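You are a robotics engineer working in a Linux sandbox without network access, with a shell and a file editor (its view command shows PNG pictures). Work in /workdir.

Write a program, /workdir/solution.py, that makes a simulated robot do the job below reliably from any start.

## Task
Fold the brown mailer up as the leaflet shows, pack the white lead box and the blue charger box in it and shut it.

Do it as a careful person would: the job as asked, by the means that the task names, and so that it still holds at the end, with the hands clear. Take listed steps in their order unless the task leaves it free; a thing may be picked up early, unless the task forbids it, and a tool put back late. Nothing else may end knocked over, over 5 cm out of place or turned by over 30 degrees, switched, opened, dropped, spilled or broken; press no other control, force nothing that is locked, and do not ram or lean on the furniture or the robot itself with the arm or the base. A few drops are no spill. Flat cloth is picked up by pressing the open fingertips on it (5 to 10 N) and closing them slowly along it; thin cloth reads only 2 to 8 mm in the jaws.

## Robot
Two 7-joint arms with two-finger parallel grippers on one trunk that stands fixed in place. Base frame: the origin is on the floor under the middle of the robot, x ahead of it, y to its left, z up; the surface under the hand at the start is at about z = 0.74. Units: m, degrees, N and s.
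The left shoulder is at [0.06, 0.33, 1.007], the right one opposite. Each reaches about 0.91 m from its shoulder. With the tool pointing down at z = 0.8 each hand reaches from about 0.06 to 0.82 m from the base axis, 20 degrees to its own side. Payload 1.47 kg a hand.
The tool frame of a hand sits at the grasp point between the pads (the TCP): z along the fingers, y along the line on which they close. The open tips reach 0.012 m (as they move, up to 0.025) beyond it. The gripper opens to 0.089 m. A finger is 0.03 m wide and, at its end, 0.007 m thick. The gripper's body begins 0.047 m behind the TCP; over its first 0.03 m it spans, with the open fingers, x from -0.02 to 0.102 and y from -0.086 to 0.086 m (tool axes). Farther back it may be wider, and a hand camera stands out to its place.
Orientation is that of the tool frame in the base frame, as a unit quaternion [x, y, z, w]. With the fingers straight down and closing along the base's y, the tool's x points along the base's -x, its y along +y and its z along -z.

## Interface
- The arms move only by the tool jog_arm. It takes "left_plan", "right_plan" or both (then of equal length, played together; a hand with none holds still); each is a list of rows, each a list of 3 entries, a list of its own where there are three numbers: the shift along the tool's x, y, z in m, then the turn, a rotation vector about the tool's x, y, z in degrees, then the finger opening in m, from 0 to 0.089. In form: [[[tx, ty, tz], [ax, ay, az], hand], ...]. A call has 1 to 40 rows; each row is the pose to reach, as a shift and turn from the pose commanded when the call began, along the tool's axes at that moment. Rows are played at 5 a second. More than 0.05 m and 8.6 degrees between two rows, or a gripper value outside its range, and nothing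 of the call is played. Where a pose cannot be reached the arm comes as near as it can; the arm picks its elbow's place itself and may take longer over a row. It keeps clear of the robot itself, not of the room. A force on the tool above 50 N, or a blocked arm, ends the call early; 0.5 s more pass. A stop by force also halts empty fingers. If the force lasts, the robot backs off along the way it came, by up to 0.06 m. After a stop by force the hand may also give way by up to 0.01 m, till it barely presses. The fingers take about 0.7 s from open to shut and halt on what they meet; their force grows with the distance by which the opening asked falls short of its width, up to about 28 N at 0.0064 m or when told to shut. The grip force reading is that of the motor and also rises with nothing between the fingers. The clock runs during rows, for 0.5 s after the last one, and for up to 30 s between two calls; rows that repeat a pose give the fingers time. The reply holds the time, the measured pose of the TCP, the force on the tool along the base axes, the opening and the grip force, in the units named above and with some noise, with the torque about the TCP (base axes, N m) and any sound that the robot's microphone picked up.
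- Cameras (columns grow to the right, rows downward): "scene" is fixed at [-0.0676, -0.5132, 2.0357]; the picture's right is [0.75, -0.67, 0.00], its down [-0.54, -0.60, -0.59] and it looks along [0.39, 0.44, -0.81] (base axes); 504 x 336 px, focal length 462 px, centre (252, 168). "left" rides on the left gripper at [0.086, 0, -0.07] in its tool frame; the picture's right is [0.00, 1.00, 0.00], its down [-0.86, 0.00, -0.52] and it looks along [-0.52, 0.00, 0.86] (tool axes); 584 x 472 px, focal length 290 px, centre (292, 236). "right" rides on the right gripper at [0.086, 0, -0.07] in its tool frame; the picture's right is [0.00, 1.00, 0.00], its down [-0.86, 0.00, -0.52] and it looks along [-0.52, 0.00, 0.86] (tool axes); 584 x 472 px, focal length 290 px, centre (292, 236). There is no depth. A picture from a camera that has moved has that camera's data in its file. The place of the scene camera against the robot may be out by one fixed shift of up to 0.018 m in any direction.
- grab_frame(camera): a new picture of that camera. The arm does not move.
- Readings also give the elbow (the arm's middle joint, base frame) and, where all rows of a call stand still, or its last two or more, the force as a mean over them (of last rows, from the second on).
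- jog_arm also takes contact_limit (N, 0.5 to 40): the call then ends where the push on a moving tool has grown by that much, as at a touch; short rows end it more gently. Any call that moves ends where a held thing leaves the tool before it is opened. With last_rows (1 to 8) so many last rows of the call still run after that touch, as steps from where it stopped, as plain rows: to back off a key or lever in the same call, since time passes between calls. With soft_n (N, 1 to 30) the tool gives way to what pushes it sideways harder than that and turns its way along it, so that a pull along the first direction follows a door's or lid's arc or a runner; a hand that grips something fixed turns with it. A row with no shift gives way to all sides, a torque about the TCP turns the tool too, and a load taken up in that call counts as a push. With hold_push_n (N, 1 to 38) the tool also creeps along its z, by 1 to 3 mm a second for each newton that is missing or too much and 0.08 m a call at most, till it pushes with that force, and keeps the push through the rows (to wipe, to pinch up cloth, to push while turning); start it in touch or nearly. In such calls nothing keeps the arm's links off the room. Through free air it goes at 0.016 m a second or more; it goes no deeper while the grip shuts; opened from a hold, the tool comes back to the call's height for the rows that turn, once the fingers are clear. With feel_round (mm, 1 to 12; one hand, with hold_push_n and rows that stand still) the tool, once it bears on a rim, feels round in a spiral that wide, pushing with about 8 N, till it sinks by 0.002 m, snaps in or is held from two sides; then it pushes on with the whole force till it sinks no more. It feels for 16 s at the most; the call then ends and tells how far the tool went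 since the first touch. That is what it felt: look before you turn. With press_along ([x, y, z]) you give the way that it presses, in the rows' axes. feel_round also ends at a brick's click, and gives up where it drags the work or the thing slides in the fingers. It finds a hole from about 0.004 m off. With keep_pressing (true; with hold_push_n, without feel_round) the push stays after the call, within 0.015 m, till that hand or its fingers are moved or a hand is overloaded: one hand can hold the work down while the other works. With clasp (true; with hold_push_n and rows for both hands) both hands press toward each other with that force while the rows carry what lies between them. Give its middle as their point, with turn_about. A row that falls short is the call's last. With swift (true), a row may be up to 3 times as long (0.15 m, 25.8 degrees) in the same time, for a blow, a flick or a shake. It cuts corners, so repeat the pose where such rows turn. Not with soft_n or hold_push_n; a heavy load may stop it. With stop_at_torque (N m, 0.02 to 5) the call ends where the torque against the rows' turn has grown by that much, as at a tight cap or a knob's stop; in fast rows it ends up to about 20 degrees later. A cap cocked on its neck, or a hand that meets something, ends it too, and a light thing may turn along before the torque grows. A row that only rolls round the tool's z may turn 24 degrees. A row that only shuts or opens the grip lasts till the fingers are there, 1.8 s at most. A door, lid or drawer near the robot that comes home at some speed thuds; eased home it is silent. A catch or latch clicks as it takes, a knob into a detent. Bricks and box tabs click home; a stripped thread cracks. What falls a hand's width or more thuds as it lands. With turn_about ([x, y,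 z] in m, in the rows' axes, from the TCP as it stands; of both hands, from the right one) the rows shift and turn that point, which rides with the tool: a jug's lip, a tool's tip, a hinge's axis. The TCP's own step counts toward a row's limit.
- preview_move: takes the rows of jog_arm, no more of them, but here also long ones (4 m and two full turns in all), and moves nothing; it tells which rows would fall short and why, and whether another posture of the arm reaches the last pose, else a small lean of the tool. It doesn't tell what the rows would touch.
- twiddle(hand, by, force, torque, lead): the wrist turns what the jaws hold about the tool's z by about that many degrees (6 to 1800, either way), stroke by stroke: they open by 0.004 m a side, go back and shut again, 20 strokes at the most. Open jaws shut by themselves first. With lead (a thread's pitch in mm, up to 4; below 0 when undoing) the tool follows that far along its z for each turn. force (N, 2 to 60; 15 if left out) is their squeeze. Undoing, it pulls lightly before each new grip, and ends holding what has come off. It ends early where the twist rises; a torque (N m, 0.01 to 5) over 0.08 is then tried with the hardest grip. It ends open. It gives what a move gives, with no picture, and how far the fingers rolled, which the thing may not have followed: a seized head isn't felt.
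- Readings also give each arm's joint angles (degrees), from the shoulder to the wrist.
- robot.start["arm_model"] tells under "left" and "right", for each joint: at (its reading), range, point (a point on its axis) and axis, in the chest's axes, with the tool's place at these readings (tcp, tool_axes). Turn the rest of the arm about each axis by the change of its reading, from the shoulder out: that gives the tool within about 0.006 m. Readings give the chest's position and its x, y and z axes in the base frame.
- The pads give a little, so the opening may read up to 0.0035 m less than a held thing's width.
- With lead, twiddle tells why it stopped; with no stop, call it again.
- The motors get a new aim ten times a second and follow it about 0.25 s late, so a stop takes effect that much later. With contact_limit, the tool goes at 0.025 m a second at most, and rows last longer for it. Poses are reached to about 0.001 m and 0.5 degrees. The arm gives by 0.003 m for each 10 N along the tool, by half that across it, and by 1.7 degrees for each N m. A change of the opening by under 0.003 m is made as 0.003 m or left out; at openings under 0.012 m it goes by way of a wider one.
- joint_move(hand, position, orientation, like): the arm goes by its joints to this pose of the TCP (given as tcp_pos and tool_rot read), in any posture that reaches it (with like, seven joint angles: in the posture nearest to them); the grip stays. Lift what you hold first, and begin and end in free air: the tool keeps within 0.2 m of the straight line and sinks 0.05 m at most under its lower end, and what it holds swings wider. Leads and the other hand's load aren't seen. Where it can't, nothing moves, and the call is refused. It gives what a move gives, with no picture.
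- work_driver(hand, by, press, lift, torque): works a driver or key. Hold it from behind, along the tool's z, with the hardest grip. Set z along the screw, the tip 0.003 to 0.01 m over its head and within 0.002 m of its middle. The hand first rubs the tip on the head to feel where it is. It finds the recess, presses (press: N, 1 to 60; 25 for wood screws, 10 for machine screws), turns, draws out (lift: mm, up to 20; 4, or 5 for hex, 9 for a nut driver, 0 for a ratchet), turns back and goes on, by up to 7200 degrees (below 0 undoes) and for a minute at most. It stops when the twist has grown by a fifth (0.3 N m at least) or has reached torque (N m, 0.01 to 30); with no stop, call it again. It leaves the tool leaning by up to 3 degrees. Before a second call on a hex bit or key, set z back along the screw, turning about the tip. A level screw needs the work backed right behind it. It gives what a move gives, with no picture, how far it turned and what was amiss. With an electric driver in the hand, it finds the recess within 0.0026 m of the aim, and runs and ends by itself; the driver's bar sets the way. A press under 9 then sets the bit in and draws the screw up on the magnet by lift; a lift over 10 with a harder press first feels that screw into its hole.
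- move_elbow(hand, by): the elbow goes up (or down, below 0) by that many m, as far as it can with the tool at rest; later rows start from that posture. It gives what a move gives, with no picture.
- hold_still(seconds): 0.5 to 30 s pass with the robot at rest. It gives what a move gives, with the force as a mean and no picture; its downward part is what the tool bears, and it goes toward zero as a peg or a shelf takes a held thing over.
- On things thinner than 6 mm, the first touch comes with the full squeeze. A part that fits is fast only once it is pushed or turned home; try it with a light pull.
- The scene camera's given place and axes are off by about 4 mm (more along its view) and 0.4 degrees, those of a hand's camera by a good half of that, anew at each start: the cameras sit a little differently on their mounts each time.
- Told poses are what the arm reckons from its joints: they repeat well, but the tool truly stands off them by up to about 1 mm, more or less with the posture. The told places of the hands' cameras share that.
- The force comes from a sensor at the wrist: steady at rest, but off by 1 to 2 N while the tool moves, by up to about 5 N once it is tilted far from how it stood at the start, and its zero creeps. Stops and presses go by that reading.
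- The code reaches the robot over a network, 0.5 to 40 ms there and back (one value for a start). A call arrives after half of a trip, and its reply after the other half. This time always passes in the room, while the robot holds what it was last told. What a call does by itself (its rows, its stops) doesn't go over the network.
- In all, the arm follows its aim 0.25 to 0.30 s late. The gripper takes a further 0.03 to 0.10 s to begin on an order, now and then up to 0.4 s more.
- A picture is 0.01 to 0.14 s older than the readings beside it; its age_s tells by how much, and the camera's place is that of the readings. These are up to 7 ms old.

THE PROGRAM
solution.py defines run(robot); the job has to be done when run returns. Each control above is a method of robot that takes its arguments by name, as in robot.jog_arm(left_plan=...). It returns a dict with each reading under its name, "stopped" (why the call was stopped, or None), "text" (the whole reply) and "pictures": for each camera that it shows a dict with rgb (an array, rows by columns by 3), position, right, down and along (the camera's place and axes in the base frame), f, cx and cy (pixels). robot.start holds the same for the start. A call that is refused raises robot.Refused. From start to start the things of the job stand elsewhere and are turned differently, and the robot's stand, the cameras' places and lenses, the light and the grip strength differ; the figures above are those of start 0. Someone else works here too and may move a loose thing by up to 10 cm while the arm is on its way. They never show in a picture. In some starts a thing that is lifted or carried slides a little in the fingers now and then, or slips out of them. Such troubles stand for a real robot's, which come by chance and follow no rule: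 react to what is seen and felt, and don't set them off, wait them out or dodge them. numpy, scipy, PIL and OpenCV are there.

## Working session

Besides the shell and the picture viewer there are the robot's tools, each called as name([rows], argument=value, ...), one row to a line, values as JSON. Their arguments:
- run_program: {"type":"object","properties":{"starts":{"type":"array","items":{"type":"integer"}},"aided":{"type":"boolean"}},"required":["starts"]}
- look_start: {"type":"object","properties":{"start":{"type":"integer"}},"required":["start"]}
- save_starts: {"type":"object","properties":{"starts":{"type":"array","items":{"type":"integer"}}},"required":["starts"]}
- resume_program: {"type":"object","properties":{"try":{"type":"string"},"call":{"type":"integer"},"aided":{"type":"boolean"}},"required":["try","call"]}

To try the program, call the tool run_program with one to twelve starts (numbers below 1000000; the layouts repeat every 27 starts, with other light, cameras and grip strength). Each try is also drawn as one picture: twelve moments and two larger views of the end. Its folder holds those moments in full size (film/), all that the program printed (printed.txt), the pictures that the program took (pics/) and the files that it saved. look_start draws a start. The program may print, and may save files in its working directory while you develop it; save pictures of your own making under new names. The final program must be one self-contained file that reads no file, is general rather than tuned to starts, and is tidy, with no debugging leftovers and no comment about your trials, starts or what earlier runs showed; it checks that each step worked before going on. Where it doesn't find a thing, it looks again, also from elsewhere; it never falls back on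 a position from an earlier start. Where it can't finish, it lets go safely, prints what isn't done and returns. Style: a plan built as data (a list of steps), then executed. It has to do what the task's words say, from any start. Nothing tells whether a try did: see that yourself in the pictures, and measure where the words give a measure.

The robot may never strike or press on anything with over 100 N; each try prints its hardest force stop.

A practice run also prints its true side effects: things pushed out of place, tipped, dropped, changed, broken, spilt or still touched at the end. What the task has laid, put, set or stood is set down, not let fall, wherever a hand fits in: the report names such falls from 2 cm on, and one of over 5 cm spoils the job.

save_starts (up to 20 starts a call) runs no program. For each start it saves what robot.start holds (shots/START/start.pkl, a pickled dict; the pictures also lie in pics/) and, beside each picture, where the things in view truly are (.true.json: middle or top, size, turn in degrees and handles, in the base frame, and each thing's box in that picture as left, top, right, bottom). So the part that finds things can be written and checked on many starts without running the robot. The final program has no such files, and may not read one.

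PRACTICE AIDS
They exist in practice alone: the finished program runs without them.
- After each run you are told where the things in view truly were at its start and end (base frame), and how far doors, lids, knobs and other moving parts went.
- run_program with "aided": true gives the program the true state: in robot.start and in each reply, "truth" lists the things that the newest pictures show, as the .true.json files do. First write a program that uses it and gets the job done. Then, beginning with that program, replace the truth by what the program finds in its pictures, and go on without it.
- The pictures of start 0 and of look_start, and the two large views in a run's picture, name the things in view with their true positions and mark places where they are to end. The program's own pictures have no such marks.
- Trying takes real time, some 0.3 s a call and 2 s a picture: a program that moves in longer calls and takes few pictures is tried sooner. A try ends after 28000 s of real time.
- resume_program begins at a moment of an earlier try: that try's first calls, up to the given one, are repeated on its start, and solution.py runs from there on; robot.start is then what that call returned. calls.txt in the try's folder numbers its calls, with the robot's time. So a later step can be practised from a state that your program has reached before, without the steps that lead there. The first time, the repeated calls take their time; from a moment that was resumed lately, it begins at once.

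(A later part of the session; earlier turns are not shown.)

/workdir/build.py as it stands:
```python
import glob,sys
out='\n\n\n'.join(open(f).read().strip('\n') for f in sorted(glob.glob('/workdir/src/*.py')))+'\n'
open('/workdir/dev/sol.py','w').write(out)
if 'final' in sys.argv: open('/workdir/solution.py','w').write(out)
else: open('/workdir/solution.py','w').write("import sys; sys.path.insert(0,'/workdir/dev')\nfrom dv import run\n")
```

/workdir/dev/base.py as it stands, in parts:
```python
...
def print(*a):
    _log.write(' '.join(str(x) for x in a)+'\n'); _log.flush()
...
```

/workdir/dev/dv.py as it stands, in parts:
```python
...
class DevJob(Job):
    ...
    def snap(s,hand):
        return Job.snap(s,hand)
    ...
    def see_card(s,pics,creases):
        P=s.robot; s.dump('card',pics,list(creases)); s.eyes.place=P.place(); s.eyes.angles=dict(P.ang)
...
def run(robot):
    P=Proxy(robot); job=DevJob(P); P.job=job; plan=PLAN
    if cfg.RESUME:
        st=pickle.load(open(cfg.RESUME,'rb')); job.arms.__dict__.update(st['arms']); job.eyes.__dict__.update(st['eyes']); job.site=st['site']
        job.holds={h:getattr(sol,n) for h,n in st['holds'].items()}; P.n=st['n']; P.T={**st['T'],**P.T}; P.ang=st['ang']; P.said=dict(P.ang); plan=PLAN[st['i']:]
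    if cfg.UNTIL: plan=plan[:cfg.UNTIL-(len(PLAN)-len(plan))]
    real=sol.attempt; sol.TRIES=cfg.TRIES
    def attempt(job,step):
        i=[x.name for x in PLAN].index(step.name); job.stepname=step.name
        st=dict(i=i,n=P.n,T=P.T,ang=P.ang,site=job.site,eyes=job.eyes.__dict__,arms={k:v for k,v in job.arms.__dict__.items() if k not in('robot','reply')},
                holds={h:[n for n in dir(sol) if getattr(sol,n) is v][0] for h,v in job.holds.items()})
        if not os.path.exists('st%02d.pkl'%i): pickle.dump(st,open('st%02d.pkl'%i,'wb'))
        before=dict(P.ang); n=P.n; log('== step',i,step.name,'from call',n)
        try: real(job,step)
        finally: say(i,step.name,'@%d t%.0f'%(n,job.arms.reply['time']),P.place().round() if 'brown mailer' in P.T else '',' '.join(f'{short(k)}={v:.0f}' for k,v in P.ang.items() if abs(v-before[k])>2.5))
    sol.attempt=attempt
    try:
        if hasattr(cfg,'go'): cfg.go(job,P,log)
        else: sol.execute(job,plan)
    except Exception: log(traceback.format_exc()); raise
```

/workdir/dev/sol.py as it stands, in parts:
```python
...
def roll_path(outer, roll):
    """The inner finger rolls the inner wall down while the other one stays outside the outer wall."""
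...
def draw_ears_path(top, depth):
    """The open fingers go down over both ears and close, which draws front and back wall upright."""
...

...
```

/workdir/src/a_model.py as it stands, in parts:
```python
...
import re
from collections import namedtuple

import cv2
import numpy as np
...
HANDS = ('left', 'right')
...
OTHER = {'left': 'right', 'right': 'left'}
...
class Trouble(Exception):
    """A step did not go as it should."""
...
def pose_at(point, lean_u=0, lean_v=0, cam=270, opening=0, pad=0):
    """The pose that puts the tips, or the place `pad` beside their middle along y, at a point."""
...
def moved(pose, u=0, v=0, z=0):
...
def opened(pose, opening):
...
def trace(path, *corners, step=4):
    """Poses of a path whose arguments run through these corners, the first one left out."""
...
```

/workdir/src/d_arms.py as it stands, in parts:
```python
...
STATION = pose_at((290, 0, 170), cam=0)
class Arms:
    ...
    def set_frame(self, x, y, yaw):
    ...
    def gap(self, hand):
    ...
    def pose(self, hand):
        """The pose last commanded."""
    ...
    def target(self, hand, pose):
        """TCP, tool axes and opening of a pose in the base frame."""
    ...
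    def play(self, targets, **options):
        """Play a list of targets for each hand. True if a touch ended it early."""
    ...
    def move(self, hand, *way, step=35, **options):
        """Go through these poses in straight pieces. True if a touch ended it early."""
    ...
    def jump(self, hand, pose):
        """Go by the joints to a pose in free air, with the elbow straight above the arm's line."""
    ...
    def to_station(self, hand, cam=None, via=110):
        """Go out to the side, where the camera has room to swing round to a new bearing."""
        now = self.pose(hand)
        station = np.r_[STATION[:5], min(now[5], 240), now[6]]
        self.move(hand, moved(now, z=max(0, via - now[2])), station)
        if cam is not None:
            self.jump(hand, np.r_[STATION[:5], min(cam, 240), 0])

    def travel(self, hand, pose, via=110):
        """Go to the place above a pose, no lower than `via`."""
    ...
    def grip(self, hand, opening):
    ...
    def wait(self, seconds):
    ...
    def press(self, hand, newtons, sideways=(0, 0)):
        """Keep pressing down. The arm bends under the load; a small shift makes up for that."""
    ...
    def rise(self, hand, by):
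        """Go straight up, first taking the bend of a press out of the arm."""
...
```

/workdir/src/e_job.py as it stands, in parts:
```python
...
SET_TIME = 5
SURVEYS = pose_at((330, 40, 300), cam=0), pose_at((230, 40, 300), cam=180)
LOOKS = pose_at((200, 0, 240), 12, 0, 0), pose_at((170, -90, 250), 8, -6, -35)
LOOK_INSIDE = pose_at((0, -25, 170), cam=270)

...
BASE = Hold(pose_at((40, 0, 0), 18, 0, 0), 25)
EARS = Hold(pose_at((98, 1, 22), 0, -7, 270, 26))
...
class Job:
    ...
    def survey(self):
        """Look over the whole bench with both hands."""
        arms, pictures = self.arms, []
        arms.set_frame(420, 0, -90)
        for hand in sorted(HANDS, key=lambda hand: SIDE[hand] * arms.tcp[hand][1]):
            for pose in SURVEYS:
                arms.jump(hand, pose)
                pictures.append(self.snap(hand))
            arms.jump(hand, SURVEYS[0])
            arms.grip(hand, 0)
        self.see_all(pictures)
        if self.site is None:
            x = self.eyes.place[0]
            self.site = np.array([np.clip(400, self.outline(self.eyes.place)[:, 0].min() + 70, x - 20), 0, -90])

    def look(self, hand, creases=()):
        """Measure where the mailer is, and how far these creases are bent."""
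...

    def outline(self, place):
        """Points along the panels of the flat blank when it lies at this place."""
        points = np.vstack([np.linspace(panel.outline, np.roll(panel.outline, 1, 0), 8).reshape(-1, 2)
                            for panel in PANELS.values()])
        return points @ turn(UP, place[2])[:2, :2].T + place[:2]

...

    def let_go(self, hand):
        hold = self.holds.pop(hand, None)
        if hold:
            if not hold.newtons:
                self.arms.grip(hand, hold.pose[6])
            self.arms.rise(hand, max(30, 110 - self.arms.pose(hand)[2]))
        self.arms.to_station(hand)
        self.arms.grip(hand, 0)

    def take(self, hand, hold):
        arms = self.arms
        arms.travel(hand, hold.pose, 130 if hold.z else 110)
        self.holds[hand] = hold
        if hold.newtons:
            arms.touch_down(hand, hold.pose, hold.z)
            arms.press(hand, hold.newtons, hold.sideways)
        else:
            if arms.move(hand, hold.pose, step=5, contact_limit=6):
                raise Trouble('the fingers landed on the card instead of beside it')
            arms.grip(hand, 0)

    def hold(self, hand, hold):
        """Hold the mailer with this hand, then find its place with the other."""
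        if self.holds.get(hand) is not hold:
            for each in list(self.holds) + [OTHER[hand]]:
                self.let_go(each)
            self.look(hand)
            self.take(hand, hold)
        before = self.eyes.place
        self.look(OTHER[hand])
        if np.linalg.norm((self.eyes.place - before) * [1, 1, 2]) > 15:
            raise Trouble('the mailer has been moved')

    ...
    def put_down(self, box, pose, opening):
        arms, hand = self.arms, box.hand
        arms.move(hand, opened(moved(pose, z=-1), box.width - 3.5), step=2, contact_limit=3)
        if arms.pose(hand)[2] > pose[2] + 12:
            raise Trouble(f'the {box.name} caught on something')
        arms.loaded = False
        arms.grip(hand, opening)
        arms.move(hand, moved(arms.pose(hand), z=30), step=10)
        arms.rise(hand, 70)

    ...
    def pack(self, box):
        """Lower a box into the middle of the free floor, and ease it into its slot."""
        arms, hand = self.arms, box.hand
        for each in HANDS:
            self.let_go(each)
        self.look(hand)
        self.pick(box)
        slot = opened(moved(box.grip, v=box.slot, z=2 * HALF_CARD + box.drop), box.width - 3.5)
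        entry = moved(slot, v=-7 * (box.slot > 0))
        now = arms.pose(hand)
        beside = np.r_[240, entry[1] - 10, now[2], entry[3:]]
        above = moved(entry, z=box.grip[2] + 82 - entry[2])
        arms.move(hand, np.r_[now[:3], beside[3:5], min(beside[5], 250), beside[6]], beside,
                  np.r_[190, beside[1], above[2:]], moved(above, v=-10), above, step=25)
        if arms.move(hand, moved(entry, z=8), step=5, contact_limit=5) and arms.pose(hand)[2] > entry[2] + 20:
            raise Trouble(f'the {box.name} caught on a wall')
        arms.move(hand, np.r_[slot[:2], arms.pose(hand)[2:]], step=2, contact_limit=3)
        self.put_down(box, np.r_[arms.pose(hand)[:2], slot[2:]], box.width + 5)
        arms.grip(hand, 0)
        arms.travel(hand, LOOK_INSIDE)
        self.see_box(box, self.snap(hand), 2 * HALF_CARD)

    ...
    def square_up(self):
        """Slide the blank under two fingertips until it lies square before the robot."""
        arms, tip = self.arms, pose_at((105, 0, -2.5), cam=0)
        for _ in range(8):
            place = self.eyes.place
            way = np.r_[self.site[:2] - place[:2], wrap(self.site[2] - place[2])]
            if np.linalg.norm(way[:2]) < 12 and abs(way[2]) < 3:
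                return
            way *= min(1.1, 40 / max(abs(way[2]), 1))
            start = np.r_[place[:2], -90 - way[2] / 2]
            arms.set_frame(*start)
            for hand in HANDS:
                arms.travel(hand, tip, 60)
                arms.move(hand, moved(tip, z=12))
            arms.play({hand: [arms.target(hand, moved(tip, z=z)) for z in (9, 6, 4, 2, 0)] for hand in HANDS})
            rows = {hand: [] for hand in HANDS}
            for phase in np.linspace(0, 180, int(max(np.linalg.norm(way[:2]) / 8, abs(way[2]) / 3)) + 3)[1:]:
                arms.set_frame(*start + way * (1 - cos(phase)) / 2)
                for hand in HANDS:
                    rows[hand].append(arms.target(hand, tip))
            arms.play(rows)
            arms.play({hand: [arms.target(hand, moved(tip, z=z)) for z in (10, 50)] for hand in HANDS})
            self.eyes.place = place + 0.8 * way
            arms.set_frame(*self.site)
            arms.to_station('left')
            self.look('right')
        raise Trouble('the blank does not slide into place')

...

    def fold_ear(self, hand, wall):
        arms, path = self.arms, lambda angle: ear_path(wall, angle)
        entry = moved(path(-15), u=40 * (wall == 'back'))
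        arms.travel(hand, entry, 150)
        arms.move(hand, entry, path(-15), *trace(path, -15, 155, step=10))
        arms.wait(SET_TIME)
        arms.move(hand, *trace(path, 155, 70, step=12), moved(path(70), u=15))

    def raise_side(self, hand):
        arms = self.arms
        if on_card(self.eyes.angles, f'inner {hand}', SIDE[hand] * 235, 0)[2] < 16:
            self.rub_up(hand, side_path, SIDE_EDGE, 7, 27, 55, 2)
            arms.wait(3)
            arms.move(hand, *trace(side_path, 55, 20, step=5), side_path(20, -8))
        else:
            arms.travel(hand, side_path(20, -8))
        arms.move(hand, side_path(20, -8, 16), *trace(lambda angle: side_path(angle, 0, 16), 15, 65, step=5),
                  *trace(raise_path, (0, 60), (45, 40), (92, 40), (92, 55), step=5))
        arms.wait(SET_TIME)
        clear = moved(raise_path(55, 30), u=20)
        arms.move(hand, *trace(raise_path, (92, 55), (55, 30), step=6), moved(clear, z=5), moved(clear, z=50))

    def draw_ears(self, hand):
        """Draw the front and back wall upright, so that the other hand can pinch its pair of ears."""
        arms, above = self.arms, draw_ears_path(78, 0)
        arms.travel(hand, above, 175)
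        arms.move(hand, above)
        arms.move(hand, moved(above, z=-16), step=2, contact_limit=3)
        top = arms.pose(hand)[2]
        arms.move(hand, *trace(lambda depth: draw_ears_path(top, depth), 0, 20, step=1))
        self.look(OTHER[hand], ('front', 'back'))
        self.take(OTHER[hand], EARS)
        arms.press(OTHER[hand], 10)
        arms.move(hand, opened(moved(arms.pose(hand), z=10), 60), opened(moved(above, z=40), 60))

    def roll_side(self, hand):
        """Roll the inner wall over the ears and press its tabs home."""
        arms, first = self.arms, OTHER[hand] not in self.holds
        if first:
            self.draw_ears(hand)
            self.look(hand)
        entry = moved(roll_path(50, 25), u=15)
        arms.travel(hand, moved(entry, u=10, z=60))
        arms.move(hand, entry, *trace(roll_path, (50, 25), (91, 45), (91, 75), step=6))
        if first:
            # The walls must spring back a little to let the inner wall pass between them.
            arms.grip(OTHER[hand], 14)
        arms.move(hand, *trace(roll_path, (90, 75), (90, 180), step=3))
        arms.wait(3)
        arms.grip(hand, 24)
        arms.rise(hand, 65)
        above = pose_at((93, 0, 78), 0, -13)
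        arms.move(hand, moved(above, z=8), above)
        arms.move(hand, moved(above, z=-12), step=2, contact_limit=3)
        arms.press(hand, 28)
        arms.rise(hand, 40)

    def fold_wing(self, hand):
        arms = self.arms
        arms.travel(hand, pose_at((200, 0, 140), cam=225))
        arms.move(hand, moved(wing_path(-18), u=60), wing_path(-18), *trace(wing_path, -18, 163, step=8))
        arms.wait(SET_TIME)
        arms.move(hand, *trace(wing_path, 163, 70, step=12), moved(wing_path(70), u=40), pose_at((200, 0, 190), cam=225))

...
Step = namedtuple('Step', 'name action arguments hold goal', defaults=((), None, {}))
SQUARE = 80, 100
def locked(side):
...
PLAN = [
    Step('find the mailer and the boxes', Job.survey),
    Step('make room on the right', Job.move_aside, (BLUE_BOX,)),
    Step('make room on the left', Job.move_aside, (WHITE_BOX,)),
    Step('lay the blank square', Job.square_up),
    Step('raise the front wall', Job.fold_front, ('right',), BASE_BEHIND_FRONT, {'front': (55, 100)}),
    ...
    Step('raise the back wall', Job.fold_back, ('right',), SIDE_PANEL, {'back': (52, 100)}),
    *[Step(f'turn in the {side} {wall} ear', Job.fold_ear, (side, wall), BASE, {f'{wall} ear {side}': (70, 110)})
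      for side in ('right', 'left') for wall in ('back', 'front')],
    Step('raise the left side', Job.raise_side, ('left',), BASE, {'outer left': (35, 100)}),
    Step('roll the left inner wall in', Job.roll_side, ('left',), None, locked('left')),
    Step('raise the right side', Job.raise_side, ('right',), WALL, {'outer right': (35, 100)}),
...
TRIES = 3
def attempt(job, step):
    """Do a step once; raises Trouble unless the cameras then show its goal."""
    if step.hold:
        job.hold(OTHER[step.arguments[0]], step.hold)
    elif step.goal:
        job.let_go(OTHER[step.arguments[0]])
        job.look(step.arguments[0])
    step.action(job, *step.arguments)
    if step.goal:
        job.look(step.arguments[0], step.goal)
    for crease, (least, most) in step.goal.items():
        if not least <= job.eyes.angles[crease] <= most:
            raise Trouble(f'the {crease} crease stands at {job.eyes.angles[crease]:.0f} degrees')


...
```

run_program(starts=[0], aided=true)

```text
start 0: the program crashed; ended at 768 s after 391 calls; force stops 2, the hardest at 64 N; side effects: mailer left side is still touched; mailer left inner is still touched; picture: runs/060_start0/film.png
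truly, at the start (base frame, m): brown mailer middle [0.494, 0.072, 0.741], turned -79.0 degrees; white lead box middle [0.563, 0.469, 0.749], turned 119.0 degrees; brown mailer inside top [0.498, 0.073, 0.743], turned -79.0 degrees; blue charger box middle [0.595, -0.254, 0.751], turned 138.0 degrees; brown mailer left inner wall middle [0.455, 0.27, 0.741], turned to 0.0 degrees (shut 90.0, open 0.0); brown mailer left wall top middle [0.461, 0.236, 0.741], turned to 0.0 degrees (shut 90.0, open 0.0); brown mailer left outer wall middle [0.468, 0.2, 0.741], turned to -0.0 degrees (shut 90.0, open 0.0); brown mailer left back ear middle [0.559, 0.208, 0.741], turned to 0.0 degrees (shut 90.0, open 0.0); brown mailer left front ear middle [0.382, 0.173, 0.741], turned to -0.0 degrees (shut 90.0, open 0.0); brown mailer left lid wing middle [0.651, 0.216, 0.741], turned to 0.0 degrees (shut 90.0, open 0.0); brown mailer back wall middle [0.584, 0.09, 0.741], turned to -0.0 degrees (shut 90.0, open 0.0); brown mailer front wall middle [0.404, 0.054, 0.741], turned to 0.0 degrees (shut 90.0, open 0.0); brown mailer lid middle [0.672, 0.107, 0.741], turned to -0.0 degrees (shut 90.0, open 0.0); brown mailer tuck flap middle [0.756, 0.124, 0.741], turned to -0.0 degrees (shut 90.0, open 0.0); brown mailer right back ear middle [0.606, -0.03, 0.741], turned to 0.0 degrees (shut 90.0, open 0.0); brown mailer right outer wall middle [0.519, -0.057, 0.741], turned to -0.0 degrees (shut 90.0, open 0.0)
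truly, at the end (base frame, m): brown mailer middle [0.547, 0.242, 0.859], turned 54.0 degrees; white lead box middle [0.563, 0.469, 0.749], turned 119.0 degrees; brown mailer inside top [0.544, 0.245, 0.86], turned 54.0 degrees; blue charger box middle [0.471, -0.343, 0.751], turned 180.0 degrees; brown mailer left wall top middle [0.492, 0.167, 0.927], turned to 59.7 degrees (shut 90.0, open 0.0); brown mailer left inner wall middle [0.493, 0.168, 0.897], turned to 119.9 degrees (shut 90.0, open 0.0); brown mailer left outer wall middle [0.49, 0.163, 0.893], turned to 90.4 degrees (shut 90.0, open 0.0); brown mailer left front ear middle [0.522, 0.144, 0.895], turned to 90.0 degrees (shut 90.0, open 0.0); brown mailer left lid wing middle [0.421, 0.199, 0.982], turned to -1.3 degrees (shut 90.0, open 0.0); brown mailer front wall middle [0.599, 0.205, 0.891], turned to 81.6 degrees (shut 90.0, open 0.0); brown mailer back wall middle [0.495, 0.28, 0.891], turned to 81.6 degrees (shut 90.0, open 0.0); brown mailer lid middle [0.486, 0.289, 0.98], turned to 1.1 degrees (shut 90.0, open 0.0)
truly, parts that move: brown mailer left inner wall turns from 90 (shut) to 0 (open) degrees: 0 at the start, 0 to 121.8 on the way, 119.9 at the end; brown mailer left wall top turns from 90 (shut) to 0 (open) degrees: 0 at the start, -0.1 to 69.4 on the way, 59.7 at the end; brown mailer left outer wall turns from 90 (shut) to 0 (open) degrees: -0 at the start, -0 to 93 on the way, 90.4 at the end; brown mailer left back ear turns from 90 (shut) to 0 (open) degrees: 0 at the start, 0 to 144.9 on the way, 90 at the end; brown mailer left front ear turns from 90 (shut) to 0 (open) degrees: -0 at the start, -0 to 149.7 on the way, 90 at the end; brown mailer left lid wing turns from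 90 (shut) to 0 (open) degrees: 0 at the start, -1.4 to 0 on the way, -1.3 at the end; brown mailer back wall turns from 90 (shut) to 0 (open) degrees: -0 at the start, -0 to 89.3 on the way, 81.6 at the end; brown mailer front wall turns from 90 (shut) to 0 (open) degrees: 0 at the start, -0.1 to 131.8 on the way, 81.6 at the end
ke
    arms.travel(hand, hold.pose, 130 if hold.z else 110)
    ~~~~~~~~~~~^^^^^^^^^^^^^^^^^^^^^^^^^^^^^^^^^^^^^^^^^
  File "/workdir/dev/sol.py", line 462, in travel
    self.to_station(hand, pose[5], via)
    ~~~~~~~~~~~~~~~^^^^^^^^^^^^^^^^^^^^
  File "/workdir/dev/sol.py", line 455, in to_station
    self.jump(hand, np.r_[STATION[:5], min(cam, 240), 0])
    ~~~~~~~~~^^^^^^^^^^^^^^^^^^^^^^^^^^^^^^^^^^^^^^^^^^^^
  File "/workdir/dev/sol.py", line 443, in jump
    self.reply = self.robot.joint_move(
                 ~~~~~~~~~~~~~~~~~~~~~^
        hand=hand, position=(tcp / 1000).tolist(), orientation=Rotation.from_matrix(axes).as_quat().tolist(),
        ^^^^^^^^^^^^^^^^^^^^^^^^^^^^^^^^^^^^^^^^^^^^^^^^^^^^^^^^^^^^^^^^^^^^^^^^^^^^^^^^^^^^^^^^^^^^^^^^^^^^^
        like=[float(swing), 0, 0, 135, 0, 45, float(swing + 90 - pose[5])])
        ^^^^^^^^^^^^^^^^^^^^^^^^^^^^^^^^^^^^^^^^^^^^^^^^^^^^^^^^^^^^^^^^^^^
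  File "/workdir/dev/dv.py", line 26, in g
    try: r=f(**kw)
           ~^^^^^^
           ~~~~~~~~~~~~^^
Refused: it found no way there; nothing moved

During handling of the above exception, another exception occurred:

Traceback (most recent call last):
  File "/workdir/dev/dv.py", line 85, in run
    else: sol.execute(job,plan)
          ~~~~~~~~~~~^^^^^^^^^^
  File "/workdir/dev/sol.py", line 920, in execute
    job.recover()
    ~~~~~~~~~~~^^
  File "/workdir/dev/sol.py", line 859, in recover
    self.let_go(hand)
    ~~~~~~~~~~~^^^^^^
  File "/workdir/dev/sol.py", line 577, in let_go
    self.arms.to_station(hand)
    ~~~~~~~~~~~~~~~~~~~~^^^^^^
  File "/workdir/dev/sol.py", line 453, in to_station
    self.move(hand, moved(now, z=max(0, via - now[2])), station)
    ~~~~~~~~~^^^^^^^^^^^^^^^^^^^^^^^^^^^^^^^^^^^^^^^^^^^^^^^^^^^
  File "/workdir/dev/sol.py", line 437, in move
    return self.play({hand: [self.target(hand, pose) for pose in poses[1:]]}, **options)
           ~~~~~~~~~^^^^^^^^^^^^^^^^^^^^^^^^^^^^^^^^^^^^^^^^^^^^^^^^^^^^^^^^^^^^^^^^^^^^
  File "/workdir/dev/sol.py", line 414, in play
    raise Trouble('a pose is out of reach')
sol.Trouble: a pose is out of reach
```

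```bash
cd /workdir; dev/S; dev/L | grep 'blue\|whit' | cut -c1-200 | head -40
```

```text
/workdir/runs/060_start0/
0 find the mailer and the boxes @0 t26 [494.  72. -79.] 
1 make room on the right @12 t49 [494.  72. -79.] 
2 make room on the left @28 t49 [494.  72. -79.] 
3 lay the blank square @28 t66 [479.  54. -82.] 
!! Could not lay the blank square: a hand met something hard
3 lay the blank square @42 t119 [421.  -3. -90.] 
4 raise the front wall @68 t188 [421.  -3. -90.] front=76
5 lift the back wall @105 t271 [419.  -2. -91.] back=35 lid=5
6 raise the back wall @147 t332 [420.  -2. -91.] back=74
7 turn in the right back ear @179 t400 [420.  -3. -91.] back=64 bearR=84
8 turn in the right front ear @213 t442 [420.  -3. -91.] front=69 fearR=87
9 turn in the left back ear @231 t511 [420.  -3. -91.] bearL=84
10 turn in the left front ear @265 t552 [420.  -3. -91.] fearL=87
11 raise the left side @283 t607 [420.  -3. -91.] outerL=51 topL=18 innerL=6
12 roll the left inner wall in @311 t725 [319. 223. 175.] front=82 back=82 lid=-0 fearL=90 bearL=90 outerL=90 topL=59 innerL=121 fearR=-2 bearR=76
13 raise the right side @361 t738 [ 281.  257. -177.] 
!! Could not raise the right side: a hand met something hard
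 joint_move REFUSED it found no way there; nothing moved
13 raise the right side @377 t761 [545. 244.  54.] 
!! Could not raise the right side: it found no way there; nothing moved
1 t2 join  r[329.8  39.6 299.7] F[ 0. -0.  0.] o89 j[-4, 3, 89] AT[494.  72. -79.   0.] blue[ 595. -254.  138.   11.    0.] whit[563. 469. 119.   9.   0.]  
   box {'name': 'blue charger box', 'centre': [0.595, -0.254, 0.751], 'size': [0.08, 0.048, 0.022], 'yaw': 138.0, 'tilt': 0, 'foot_top_z': [0.74, 0.762]}
19 t37   r[248.  179.5   9.8] F[-0.  0. -0.] o79 j[12, 1, -28] blue[ 596. -253.  138.   15.    0.]  
20 t38   r[247.6 179.6  24.5] F[-0.  0. -0.] o79 j[12, 1, -29] blue[ 596. -253.  138.   29.    0.]  
21 t40   r[337.   49.7  25.2] F[-0.  1. -0.] o79 j[5, 1, -57] blue[ 470. -344.  180.   30.    0.]  
22 t43   r[336.   50.1   9. ] F[-0.  0. -0.] o79 j[5, 1, -56] blue[ 471. -343. -180.   14.    0.]  
23 t44   r[337.1  50.3   7.9] F[-0.  1.  0.] o88 j[5, 0, -54] blue[ 471. -343.  180.   11.    0.]  
   box {'name': 'blue charger box', 'centre': [0.471, -0.343, 0.751], 'size': [0.08, 0.048, 0.022], 'yaw': 180.0, 'tilt': 0, 'foot_top_z': [0.74, 0.762]}
```

```bash
cd /workdir; dev/L | awk '/== step 3/&&!a{a=1} a&&/== step 4/{exit} a' | cut -c1-230; dev/L | awk '/== step 12/{a=1} /== step 13/{exit} a' | cut -c1-200
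```

```text
== step 3 lay the blank square from call 28
29 t52   l[104.7  -0.8  60.5] F[0. 0. 0.] o0 j[3, 17, 119]  
30 t54   l[104.2   0.6  10. ] F[0. 0. 0.] o0 j[4, 15, 122]  
31 t56   r[289.6   0.2 170.9] F[-0.  0.  0.] o0 j[10, 3, -76]  
32 t60 join  r[290.4   0.1 169.5] F[0. 0. 0.] o0 j[14, -1, 98]  
33 t62   r[104.3   0.1  60.5] F[0. 0. 0.] o0 j[28, 6, 120]  
34 t63   r[105.1  -0.6   9.7] F[0. 0. 0.] o0 j[28, 6, 121]  
35 t64   l[105.7   0.5   3.1] F[ 3. -5. 14.] o0 j[4, 15, 122] r[104.6   0.3   3. ] F[ 3. -4. 10.] o0 j[29, 5, 121]  
36 t66   l[167.5  39.5   3.5] F[-0.  0.  0.] o0 j[7, 16, 122] r[39.9 69.1  3.4] F[ 0. -0.  0.] o0 j[29, 4, 124] AT[479.  54. -82.   0.] STOP ['stopped in row 8 (left hand): the force on the tool passed its limit at 50 N (the readi
## 3 lay the blank square @28 t66 [479.  54. -82.] 
## !! Could not lay the blank square: a hand met something hard
37 t68   l[167.4  39.8   3.2] F[-0.  0.  0.] o20 j[7, 16, 122]  
38 t70   l[289.8  -1.7 169.9] F[0. 0. 0.] o20 j[-2, 9, 98]  
39 t72   l[289.8  -1.7 169.8] F[0. 0. 0.] o0 j[-2, 9, 98]  
40 t73   r[39.7 69.3  3.2] F[-0.  1.  2.] o20 j[29, 5, 124]  
41 t76   r[290.1  -0.5 169.5] F[0. 0. 0.] o20 j[14, -8, 97]  
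42 t78   r[290.2   0.2 170.1] F[0. 0. 0.] o0 j[14, -8, 97]  
== step 3 lay the blank square from call 42
43 t80   l[105.5  -0.3  60. ] F[0. 1. 0.] o0 j[4, 16, 119]  
44 t81   l[104.8  -0.2   9.6] F[0. 0. 0.] o0 j[5, 14, 121]  
45 t84   r[103.4   0.8  60.9] F[0. 0. 0.] o0 j[28, 6, 120]  
46 t85   r[105.2  -1.6   9.3] F[-0. -0.  0.] o0 j[29, 5, 121]  
47 t86   l[104.9   1.    2.9] F[ 2. -3. 10.] o0 j[6, 14, 122] r[105.4   1.6   2.9] F[ 3. -5. 10.] o0 j[29, 5, 120]  
48 t90   l[107.5   4.7   3.1] F[ 5.  1. 11.] o0 j[14, 18, 124] r[102.1   5.8   2.9] F[-2.  3.  8.] o0 j[29, 3, 129] AT[417. -10. -91.   0.]  
49 t92   l[104.6   0.8  46.5] F[ 0. -0.  0.] o0 j[12, 20, 121] r[105.3   1.   47.4] F[ 0. -0.  0.] o0 j[29, 4, 128] AT[415. -11. -91.   0.]  
50 t94   l[290.7  -0.5 170.3] F[0. 0. 0.] o0 j[1, 5, 89]  
51 t96   r[200.   -0.5 240.8] F[ 0. -0.  1.] o0 j[25, -11, 102]  
53 t98   r[168.8 -89.2 249.3] F[ 0. -1.  0.] o0 j[19, 7, 146]  
55 t100   r[200.3  -0.1 239.9] F[ 0. -0.  0.] o0 j[25, -12, 102]  
56 t102   l[103.1  -0.2  60.6] F[0. 0. 0.] o0 j[12, 22, 126]  
57 t103   l[106.   -0.6   9.1] F[ 0.  0. -0.] o0 j[13, 20, 129]  
58 t106   r[105.4   0.2  61.2] F[0. 0. 0.] o0 j[29, 2, 122]  
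59 t108   r[104.6   0.    9.1] F[0. 0. 0.] o0 j[29, 2, 122]  
60 t109   l[104.9   0.8   3.2] F[ 3. -4. 13.] o0 j[14, 19, 131] r[104.7  -0.3   2.8] F[ 3. -4. 12.] o0 j[29, 2, 122]  
61 t110   l[100.6   1.    2.9] F[-3. -2.  9.] o0 j[13, 18, 130] r[107.1   0.7   3. ] F[ 6. -4. 14.] o0 j[30, 2, 122] AT[421.  -4. -90.   0.]  
62 t111   l[104.6  -0.1  48.1] F[0. 0. 0.] o0 j[12, 20, 126] r[105.   -0.4  47.1] F[ 0. -0.  0.] o0 j[30, 2, 122]  
63 t114   l[290.8   0.9 169.4] F[-0. -0. -0.] o0 j[1, 5, 95]  
64 t116   r[199.3  -0.1 240.6] F[ 0. -0.  0.] o0 j[26, -12, 101]  
66 t117   r[170.7 -89.7 249.2] F[ 0. -0.  0.] o0 j[20, 5, 147]  
68 t119   r[199.1   0.7 240.4] F[ 0. -0.  0.] o0 j[25, -12, 101]  
## 3 lay the blank square @42 t119 [421.  -3. -90.] 
== step 12 roll the left inner wall in from call 311
312 t609   r[ 39.4   1.5 106.7] F[ 0. -0.  0.] o0 j[20, 13, 103]  
313 t612   r[290.1   0.3 170. ] F[-0. -0. -0.] o0 j[4, 2, 96]  
314 t613   r[289.9   0.2 169.9] F[-0. -0.  0.] o0 j[4, 2, 96]  
315 t614   l[199.4   0.6 240.4] F[ 1.  0. -0.] o0 j[11, 2, 96]  
317 t616   l[170.5 -90.5 250.3] F[ 0.  1. -0.] o0 j[8, 15, 139]  
319 t618   l[199.8   0.7 239.3] F[ 0.  0. -0.] o0 j[11, 1, 96]  
320 t620   l[101.4  -0.6 175.5] F[ 0.  1. -0.] o89 j[16, 16, 120]  
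321 t622   l[99.3 -0.1 78.2] F[ 0.  1. -0.] o89 j[16, 17, 124]  
322 t624   l[99.3 -0.3 68.8] F[1. 1. 0.] o89 j[16, 17, 124] STOP 
323 t639   l[98.7  2.3 54.5] F[ 1. -1.  9.] o30 j[17, 16, 127] front=92 back=88 lid=-0 outerL=48  
324 t641   |lF[-1.  0.  7.] r[199.8  -0.3 240.8] F[-0. -0.  0.] o0 j[9, 3, 98]  
326 t644   |lF[-0. -0.  8.] r[169.6 -89.2 250.4] F[-0. -0.  0.] o0 j[6, 17, 139]  
328 t645   |lF[-1. -0.  8.] r[200.5  -0.3 240. ] F[ 0. -0.  0.] o0 j[8, 4, 97]  
329 t648   |lF[-0. -0.  8.] r[290.4  -0.7 169.2] F[-0. -0.  0.] o0 j[2, 3, 96]  
330 t653 join  |lF[-1. -0.  8.] r[289.8  -0.4 169.7] F[-0. -0.  0.] o0 j[15, -8, -140]  
331 t656   |lF[-0. -0.  8.] r[ 99.1   2.  109.9] F[-0. -0.  0.] o26 j[29, 5, -141]  
332 t661   |lF[-0.  0.  7.] r[96.6  0.8 21.9] F[-0. -0.  0.] o26 j[28, 5, -135] AT[421.  -3. -91.   0.]  
333 t662   |lF[-1. -0.  8.] r[95.8  0.8 22.1] F[-2.  1. -0.] o3 j[29, 5, -135] fearR=89 bearR=89  
334 t665   |lF[-1. -0.  8.] r[95.8  0.8 22. ] F[-3.  1.  9.] o3 j[28, 5, -135]  
335 t666   |lF[-1. -0.  7.] r[95.6  0.8 21.9] F[-0. -1. 11.] o3 j[29, 5, -134]  
336 t668   l[100.6  -1.  117.9] F[-0.  1. -0.] o60 j[16, 17, 122] |rF[-1. -1. 11.]  
337 t669   l[200.3   0.5 239.7] F[ 0.  0. -0.] o0 j[10, 2, 96] |rF[-1. -1. 11.]  
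339 t671   l[170.8 -90.5 249.5] F[ 0.  0. -0.] o0 j[6, 16, 138] |rF[-1. -0. 10.]  
341 t673   l[199.1   0.7 240.5] F[-0.  0. -0.] o0 j[9, 3, 95] |rF[-1. -0. 10.]  
342 t674   l[290.5  -0.6 169.9] F[ 0.  0. -0.] o0 j[4, 3, 95] |rF[-1. -1. 11.]  
343 t680 join  l[289.8   0.5 170.4] F[ 0.  1. -0.] o0 j[15, -8, -142] |rF[-0. -1.  9.]  
344 t682   l[233.1  -0.7 165.1] F[ 0.  1. -0.] o68 j[20, -3, -159] |rF[-0.  0.  8.]  
345 t686   l[76.9  1.4 78.4] F[0. 1. 1.] o66 j[33, 3, -166] |rF[-0. -1.  9.] fearL=90 bearL=90 outerL=90 topL=59 innerL=16  
346 t687   r[97.2 -2.2 16. ] F[ 0. -0.  0.] o14 j[29, 5, -134] front=82 fearR=87 bearR=84  
347 t695   l[94.3  0.1 22.7] F[-0.  0. -0.] o11 j[53, -18, -130] topL=69 innerL=109  
348 t698 hold   
349 t700   l[94.2  0.2 22.8] F[-0.  1.  0.] o24 j[53, -18, -130] back=82 topL=63 innerL=100 AT[420.   3. -92.   0.]  
350 t700   l[95.1 -0.4 88.1] F[-1.  1. -1.] o24 j[52, -17, -131] topL=59 fearR=74 bearR=73 outerR=6 topR=3 innerR=3 AT[420.  13. -92.  13.]  
351 t702   l[94.2  0.6 75.7] F[ 2. -1. -0.] o13 j[52, -17, -130] |rF[2. 1. 3.] topL=62 innerL=113 fearR=80 bearR=78 outerR=1 AT[422.   4. -91.   8.]  
352 t705   l[93.2  0.9 65.1] F[ 1. -0.  0.] o12 j[52, -17, -130] |rF[1. 0. 3.] fearR=83 bearR=82 AT[423.   0. -91.   6.]  
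353 t707   l[92.6 -1.  30.4] F[ 3. -1. 23.] o9 j[52, -17, -127] topL=64 innerL=116 fearR=86 bearR=84 AT[422.  -5. -91.   0.]  
354 t709   l[92.1  1.1 65.4] F[-2.  0. -0.] o12 j[51, -15, -129] |rF[-2.  0.  5.] topL=58 innerL=118 AT[424.   0. -90.   6.]  
355 t712   l[292.3  -1.9 156.3] F[ 0.  0. -1.] o9 j[36, -28, -136] topL=61 bearR=76 innerR=-1 AT[466. 205. -61.  10.]  
356 t718 join  l[290.9   0.7 170.3] F[4. 2. 0.] o20 j[6, 1, 94] fearR=-3 AT[341. 332. 157.  11.]  
357 t720   l[198.4   3.5 239.2] F[ 0.  0. -1.] o9 j[10, 2, 98] AT[ 333.  195. -178.    4.]  
359 t722   l[170.9 -90.5 248.6] F[ 0.  0. -1.] o9 j[8, 15, 138] AT[ 253.  120. -146.    1.]  
361 t725   l[198.8   3.5 241.8] F[-7. 10.  2.] o41 j[17, -8, 48] innerL=121 AT[319. 223. 175.  16.]  ['the left upper arm leant on something, up to 14 N']
## 12 roll the left inner wall in @311 t725 [319. 223. 175.] front=82 back=82 lid=-0 fearL=90 bearL=90 outerL=90 topL=59 innerL=121 fearR=-2 bearR=76
```

```bash
cd /workdir; sed -n '311p;346,347p' runs/060_start0/calls.txt; python3 - <<'E'
p='src/e_job.py'; s=open(p).read()
def rep(a,b):
    global s
    assert s.count(a)==1,(s.count(a),a); s=s.replace(a,b)
def between(a,b,new):
    global s
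    i=s.index(a); j=s.index(b,i); s=s[:i]+new+s[j:]
rep("LOOKS = pose_at((200, 0, 240), 12, 0, 0), pose_at((170, -90, 250), 8, -6, -35)\n","SIDE_VIEW = pose_at((190, -50, 240), 10, -3, -20)\nFRONT_VIEW = pose_at((70, -130, 230), 0, -8, 270)\n")
between("        arms, pictures = self.arms, []\n        for pose in LOOKS:","    def outline(",'''        self.arms.travel(hand, FRONT_VIEW if self.arms.pose(hand)[5] > 170 else SIDE_VIEW)
        self.see_card([self.snap(hand)], creases)
        self.arms.set_frame(*self.eyes.place)

''')
between("    def let_go(self, hand):","    def take(",'''    def let_go(self, hand):
        arms, hold = self.arms, self.holds.pop(hand, None)
        if hold:
            if not hold.newtons:
                arms.grip(hand, hold.pose[6])
            arms.rise(hand, max(30, 110 - arms.pose(hand)[2]))
        if np.linalg.norm((arms.pose(hand) - STATION)[[0, 1, 2, 6]]) > 15:
            arms.to_station(hand)

''')
between("        if self.holds.get(hand) is not hold:","        if np.linalg.norm((self.eyes.place - before)",'''        if self.holds.get(hand) is hold:
            return
        if hand in self.holds:
            self.let_go(hand)
        self.let_go(OTHER[hand])
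        self.take(hand, hold)
        before = self.eyes.place
        self.look(OTHER[hand])
''')
rep('''            for pose in SURVEYS:
                arms.jump(hand, pose)
                pictures.append(self.snap(hand))
            arms.jump(hand, SURVEYS[0])
            arms.grip(hand, 0)
''','''            for pose in SURVEYS:
                arms.jump(hand, pose)
                pictures.append(self.snap(hand))
''')
rep("SURVEYS = pose_at((330, 40, 300), cam=0), pose_at((230, 40, 300), cam=180)","SURVEYS = pose_at((230, 40, 300), cam=180), pose_at((330, 40, 300), cam=0)")
rep("opened(moved(pose, z=-1), box.width - 3.5), step=2, contact_limit=3)","opened(moved(pose, z=-6 * (pose[2] < 20)), box.width - 3.5), step=2, contact_limit=2)")
rep('''        for each in HANDS:
            self.let_go(each)
        self.look(hand)
''','''        if hand in self.holds:
            self.let_go(hand)
        self.let_go(OTHER[hand])
        self.look(hand)
''')
between("            arms.play({hand: [arms.target(hand, moved(tip, z=z)) for z in (9,","            rows = {",'''            arms.play({hand: [arms.target(hand, moved(tip, z=z)) for z in (9, 6, 4, 2, 1, 1)] for hand in HANDS})
''')
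rep("pose_at((105, 0, -2.5), cam=0)","pose_at((110, 0, 0), cam=0)")
rep("            arms.play(rows)\n","            arms.play(rows, hold_push_n=7)\n")
rep("            self.eyes.place = place + 0.8 * way","            self.eyes.place = place + 0.9 * way")
rep("min(1.1, 40 / max","min(1, 40 / max")
between("    def fold_ear(self","    def raise_side",'''    def fold_ears(self, hand):
        arms = self.arms
        for wall in ('back', 'front'):
            if self.eyes.angles[f'{wall} ear {hand}'] < 75:
                path = partial(ear_path, wall)
                entry = moved(path(-15), u=40 * (wall == 'back'))
                arms.travel(hand, entry, 150 if wall == 'back' else 110)
                arms.move(hand, entry, path(-15), *trace(path, -15, 155, step=10))
                arms.wait(SET_TIME)
                arms.move(hand, *trace(path, 155, 70, step=12), moved(path(70), u=15))

''')
rep('''        arms.move(hand, *trace(lambda depth: draw_ears_path(top, depth), 0, 20, step=1))
''','''        arms.move(hand, *trace(partial(draw_ears_path, top), 0, 20, step=1.5))
''')
between("        arms, first = self.arms, OTHER[hand]","    def fold_wing",'''        arms, holder = self.arms, OTHER[hand]
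        by_ears = self.holds[holder] is EARS
        entry = moved(roll_path(50, 25), u=15)
        arms.travel(hand, moved(entry, u=10, z=60))
        arms.move(hand, entry, *trace(roll_path, (50, 25), (91, 45), (91, 75), step=6))
        if by_ears:
            # The walls must spring back a little to let the inner wall pass between them.
            arms.grip(holder, 14)
        arms.move(hand, *trace(roll_path, (90, 75), (90, 180), step=3))
        arms.grip(hand, 0)
        arms.press(hand, 8)
        if by_ears:
            arms.grip(holder, 0)
            arms.press(holder, 10)
        arms.grip(hand, 28)
        arms.rise(hand, 65)
        above = pose_at((93, 0, 78), 0, -13)
        arms.move(hand, moved(above, z=10), moved(above, z=10), above)
        if arms.gap(hand) > 5:
            raise Trouble('the wall is still between the fingers')
        arms.move(hand, moved(above, z=-12), step=2, contact_limit=3)
        arms.press(hand, 28)
        arms.rise(hand, 40)

''')
between("    *[Step(f'turn in the {side}","    Step('raise the left side'",'''    *[Step(f'turn in the {side} ears', Job.fold_ears, (side,), BASE,
           {f'{wall} ear {side}': (70, 110) for wall in ('back', 'front')}) for side in ('right', 'left')],
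''')
rep("    Step('roll the left inner wall in', Job.roll_side, ('left',), None, locked('left')),","""    Step('draw the walls upright', Job.draw_ears, ('left',), None, {'front': SQUARE, 'back': SQUARE}),
    Step('roll the left inner wall in', Job.roll_side, ('left',), EARS, locked('left')),""")
rep("        job.let_go(OTHER[step.arguments[0]])\n        job.look(step.arguments[0])\n","        job.let_go(OTHER[step.arguments[0]])\n")
open(p,'w').write(s)
p='src/a_model.py'; s=open(p).read()
rep("from collections import namedtuple\n","from collections import namedtuple\nfrom functools import partial\n")
open(p,'w').write(s)
p='src/d_arms.py'; s=open(p).read()
rep("station = np.r_[STATION[:5], min(now[5], 240), now[6]]","station = np.r_[STATION[:5], min(now[5], 240), 0]")
open(p,'w').write(s)
p='dev/dv.py'; s=open(p).read()
rep("plan=PLAN[st['i']:]","plan=PLAN[cfg.FROM:]")
open(p,'w').write(s)
E
python3 build.py; cat > dev/cfg.py <<'E'
RESUME='/workdir/runs/060_start0/st12.pkl'; FROM=10; UNTIL=None; TRIES=1; DUMP=True; PRINT=False
E
cd dev; python3 -c "
import sol
for i,s in enumerate(sol.PLAN): print(i,s.name)"
```

```text
311 607.2 s jog_arm
346 686.9 s jog_arm
347 694.6 s jog_arm
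0 find the mailer and the boxes
1 make room on the right
2 make room on the left
3 lay the blank square
4 raise the front wall
5 lift the back wall
6 raise the back wall
7 turn in the right ears
8 turn in the left ears
9 raise the left side
10 draw the walls upright
11 roll the left inner wall in
12 raise the right side
13 roll the right inner wall in
14 pack the blue charger box
15 pack the white lead box
16 turn in the right wing
17 turn in the left wing
18 crease the tuck
19 shut the lid
```

resume_program(try="060_start0", call=311, aided=true)

```text
start 0: the program ran to its end; ended at 703 s after 41 calls; force stops 1, the hardest at 50 N; side effects: none; picture: runs/061_start0/film.png
truly, at the start (base frame, m): brown mailer middle [0.494, 0.072, 0.741], turned -79.0 degrees; white lead box middle [0.563, 0.469, 0.749], turned 119.0 degrees; brown mailer inside top [0.498, 0.073, 0.743], turned -79.0 degrees; blue charger box middle [0.595, -0.254, 0.751], turned 138.0 degrees; brown mailer left inner wall middle [0.455, 0.27, 0.741], turned to 0.0 degrees (shut 90.0, open 0.0); brown mailer left wall top middle [0.461, 0.236, 0.741], turned to 0.0 degrees (shut 90.0, open 0.0); brown mailer left outer wall middle [0.468, 0.2, 0.741], turned to -0.0 degrees (shut 90.0, open 0.0); brown mailer left back ear middle [0.559, 0.208, 0.741], turned to 0.0 degrees (shut 90.0, open 0.0); brown mailer left front ear middle [0.382, 0.173, 0.741], turned to -0.0 degrees (shut 90.0, open 0.0); brown mailer left lid wing middle [0.651, 0.216, 0.741], turned to 0.0 degrees (shut 90.0, open 0.0); brown mailer back wall middle [0.584, 0.09, 0.741], turned to -0.0 degrees (shut 90.0, open 0.0); brown mailer front wall middle [0.404, 0.054, 0.741], turned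 to 0.0 degrees (shut 90.0, open 0.0); brown mailer lid middle [0.672, 0.107, 0.741], turned to -0.0 degrees (shut 90.0, open 0.0); brown mailer tuck flap middle [0.756, 0.124, 0.741], turned to -0.0 degrees (shut 90.0, open 0.0); brown mailer right back ear middle [0.606, -0.03, 0.741], turned to 0.0 degrees (shut 90.0, open 0.0); brown mailer right outer wall middle [0.519, -0.057, 0.741], turned to -0.0 degrees (shut 90.0, open 0.0)
truly, at the end (base frame, m): brown mailer middle [0.422, -0.005, 0.741], turned -90.0 degrees; white lead box middle [0.563, 0.469, 0.749], turned 119.0 degrees; brown mailer inside top [0.426, -0.005, 0.743], turned -90.0 degrees; blue charger box middle [0.471, -0.343, 0.751], turned 180.0 degrees; brown mailer right inner wall middle [0.42, -0.207, 0.742], turned to -0.0 degrees (shut 90.0, open 0.0); brown mailer left lid wing middle [0.518, 0.106, 0.859], turned to -1.4 degrees (shut 90.0, open 0.0); brown mailer right lid wing middle [0.515, -0.116, 0.859], turned to 1.3 degrees (shut 90.0, open 0.0); brown mailer left inner wall middle [0.422, 0.105, 0.811], turned to 65.6 degrees (shut 90.0, open 0.0); brown mailer right wall top middle [0.42, -0.171, 0.742], turned to 0.1 degrees (shut 90.0, open 0.0); brown mailer left outer wall middle [0.423, 0.114, 0.767], turned to 51.3 degrees (shut 90.0, open 0.0); brown mailer left back ear middle [0.465, 0.092, 0.779], turned to 84.5 degrees (shut 90.0, open 0.0); brown mailer right outer wall middle [0.421, -0.136, 0.742], turned to 0.0 degrees (shut 90.0, open 0.0); brown mailer left front ear middle [0.382, 0.092, 0.778], turned to 86.8 degrees (shut 90.0, open 0.0); brown mailer right back ear middle [0.464, -0.102, 0.779], turned to 84.4 degrees (shut 90.0, open 0.0); brown mailer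 right front ear middle [0.38, -0.101, 0.778], turned to 86.8 degrees (shut 90.0, open 0.0); brown mailer tuck flap middle [0.542, -0.006, 0.941], turned to -0.0 degrees (shut 90.0, open 0.0)
truly, parts that move: brown mailer left inner wall turns from 90 (shut) to 0 (open) degrees: 0 at the start, 0 to 110.8 on the way, 65.6 at the end; brown mailer left wall top turns from 90 (shut) to 0 (open) degrees: 0 at the start, -0.1 to 69.3 on the way, 40.3 at the end; brown mailer left outer wall turns from 90 (shut) to 0 (open) degrees: -0 at the start, -0 to 93 on the way, 51.3 at the end; brown mailer left back ear turns from 90 (shut) to 0 (open) degrees: 0 at the start, 0 to 144.9 on the way, 84.5 at the end; brown mailer left front ear turns from 90 (shut) to 0 (open) degrees: -0 at the start, -0 to 149.7 on the way, 86.8 at the end; brown mailer left lid wing turns from 90 (shut) to 0 (open) degrees: 0 at the start, -1.5 to 0 on the way, -1.4 at the end; brown mailer back wall turns from 90 (shut) to 0 (open) degrees: -0 at the start, -0 to 89.7 on the way, 73.6 at the end; brown mailer front wall turns from 90 (shut) to 0 (open) degrees: 0 at the start, -0.1 to 131.8 on the way, 76.6 at the end
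Could not roll the left inner wall in: the outer left crease stands at 51 degrees
Not done: roll the left inner wall in; raise the right side; roll the right inner wall in; pack the blue charger box; pack the white lead box; turn in the right wing; turn in the left wing; crease the tuck; shut the lid
```

```bash
cd /workdir; dev/S
```

```text
/workdir/runs/061_start0/
10 draw the walls upright @311 t651 [421.  -4. -91.] front=92 back=89 lid=-1 bearR=89
11 roll the left inner wall in @328 t694 [422.  -5. -91.] front=84 back=84 topL=40 innerL=66
!! Could not roll the left inner wall in: the outer left crease stands at 51 degrees
!! Not done: roll the left inner wall in; raise the right side; roll the right inner wall in; pack the blue charger box; pack the white lead box; turn in the right win
```

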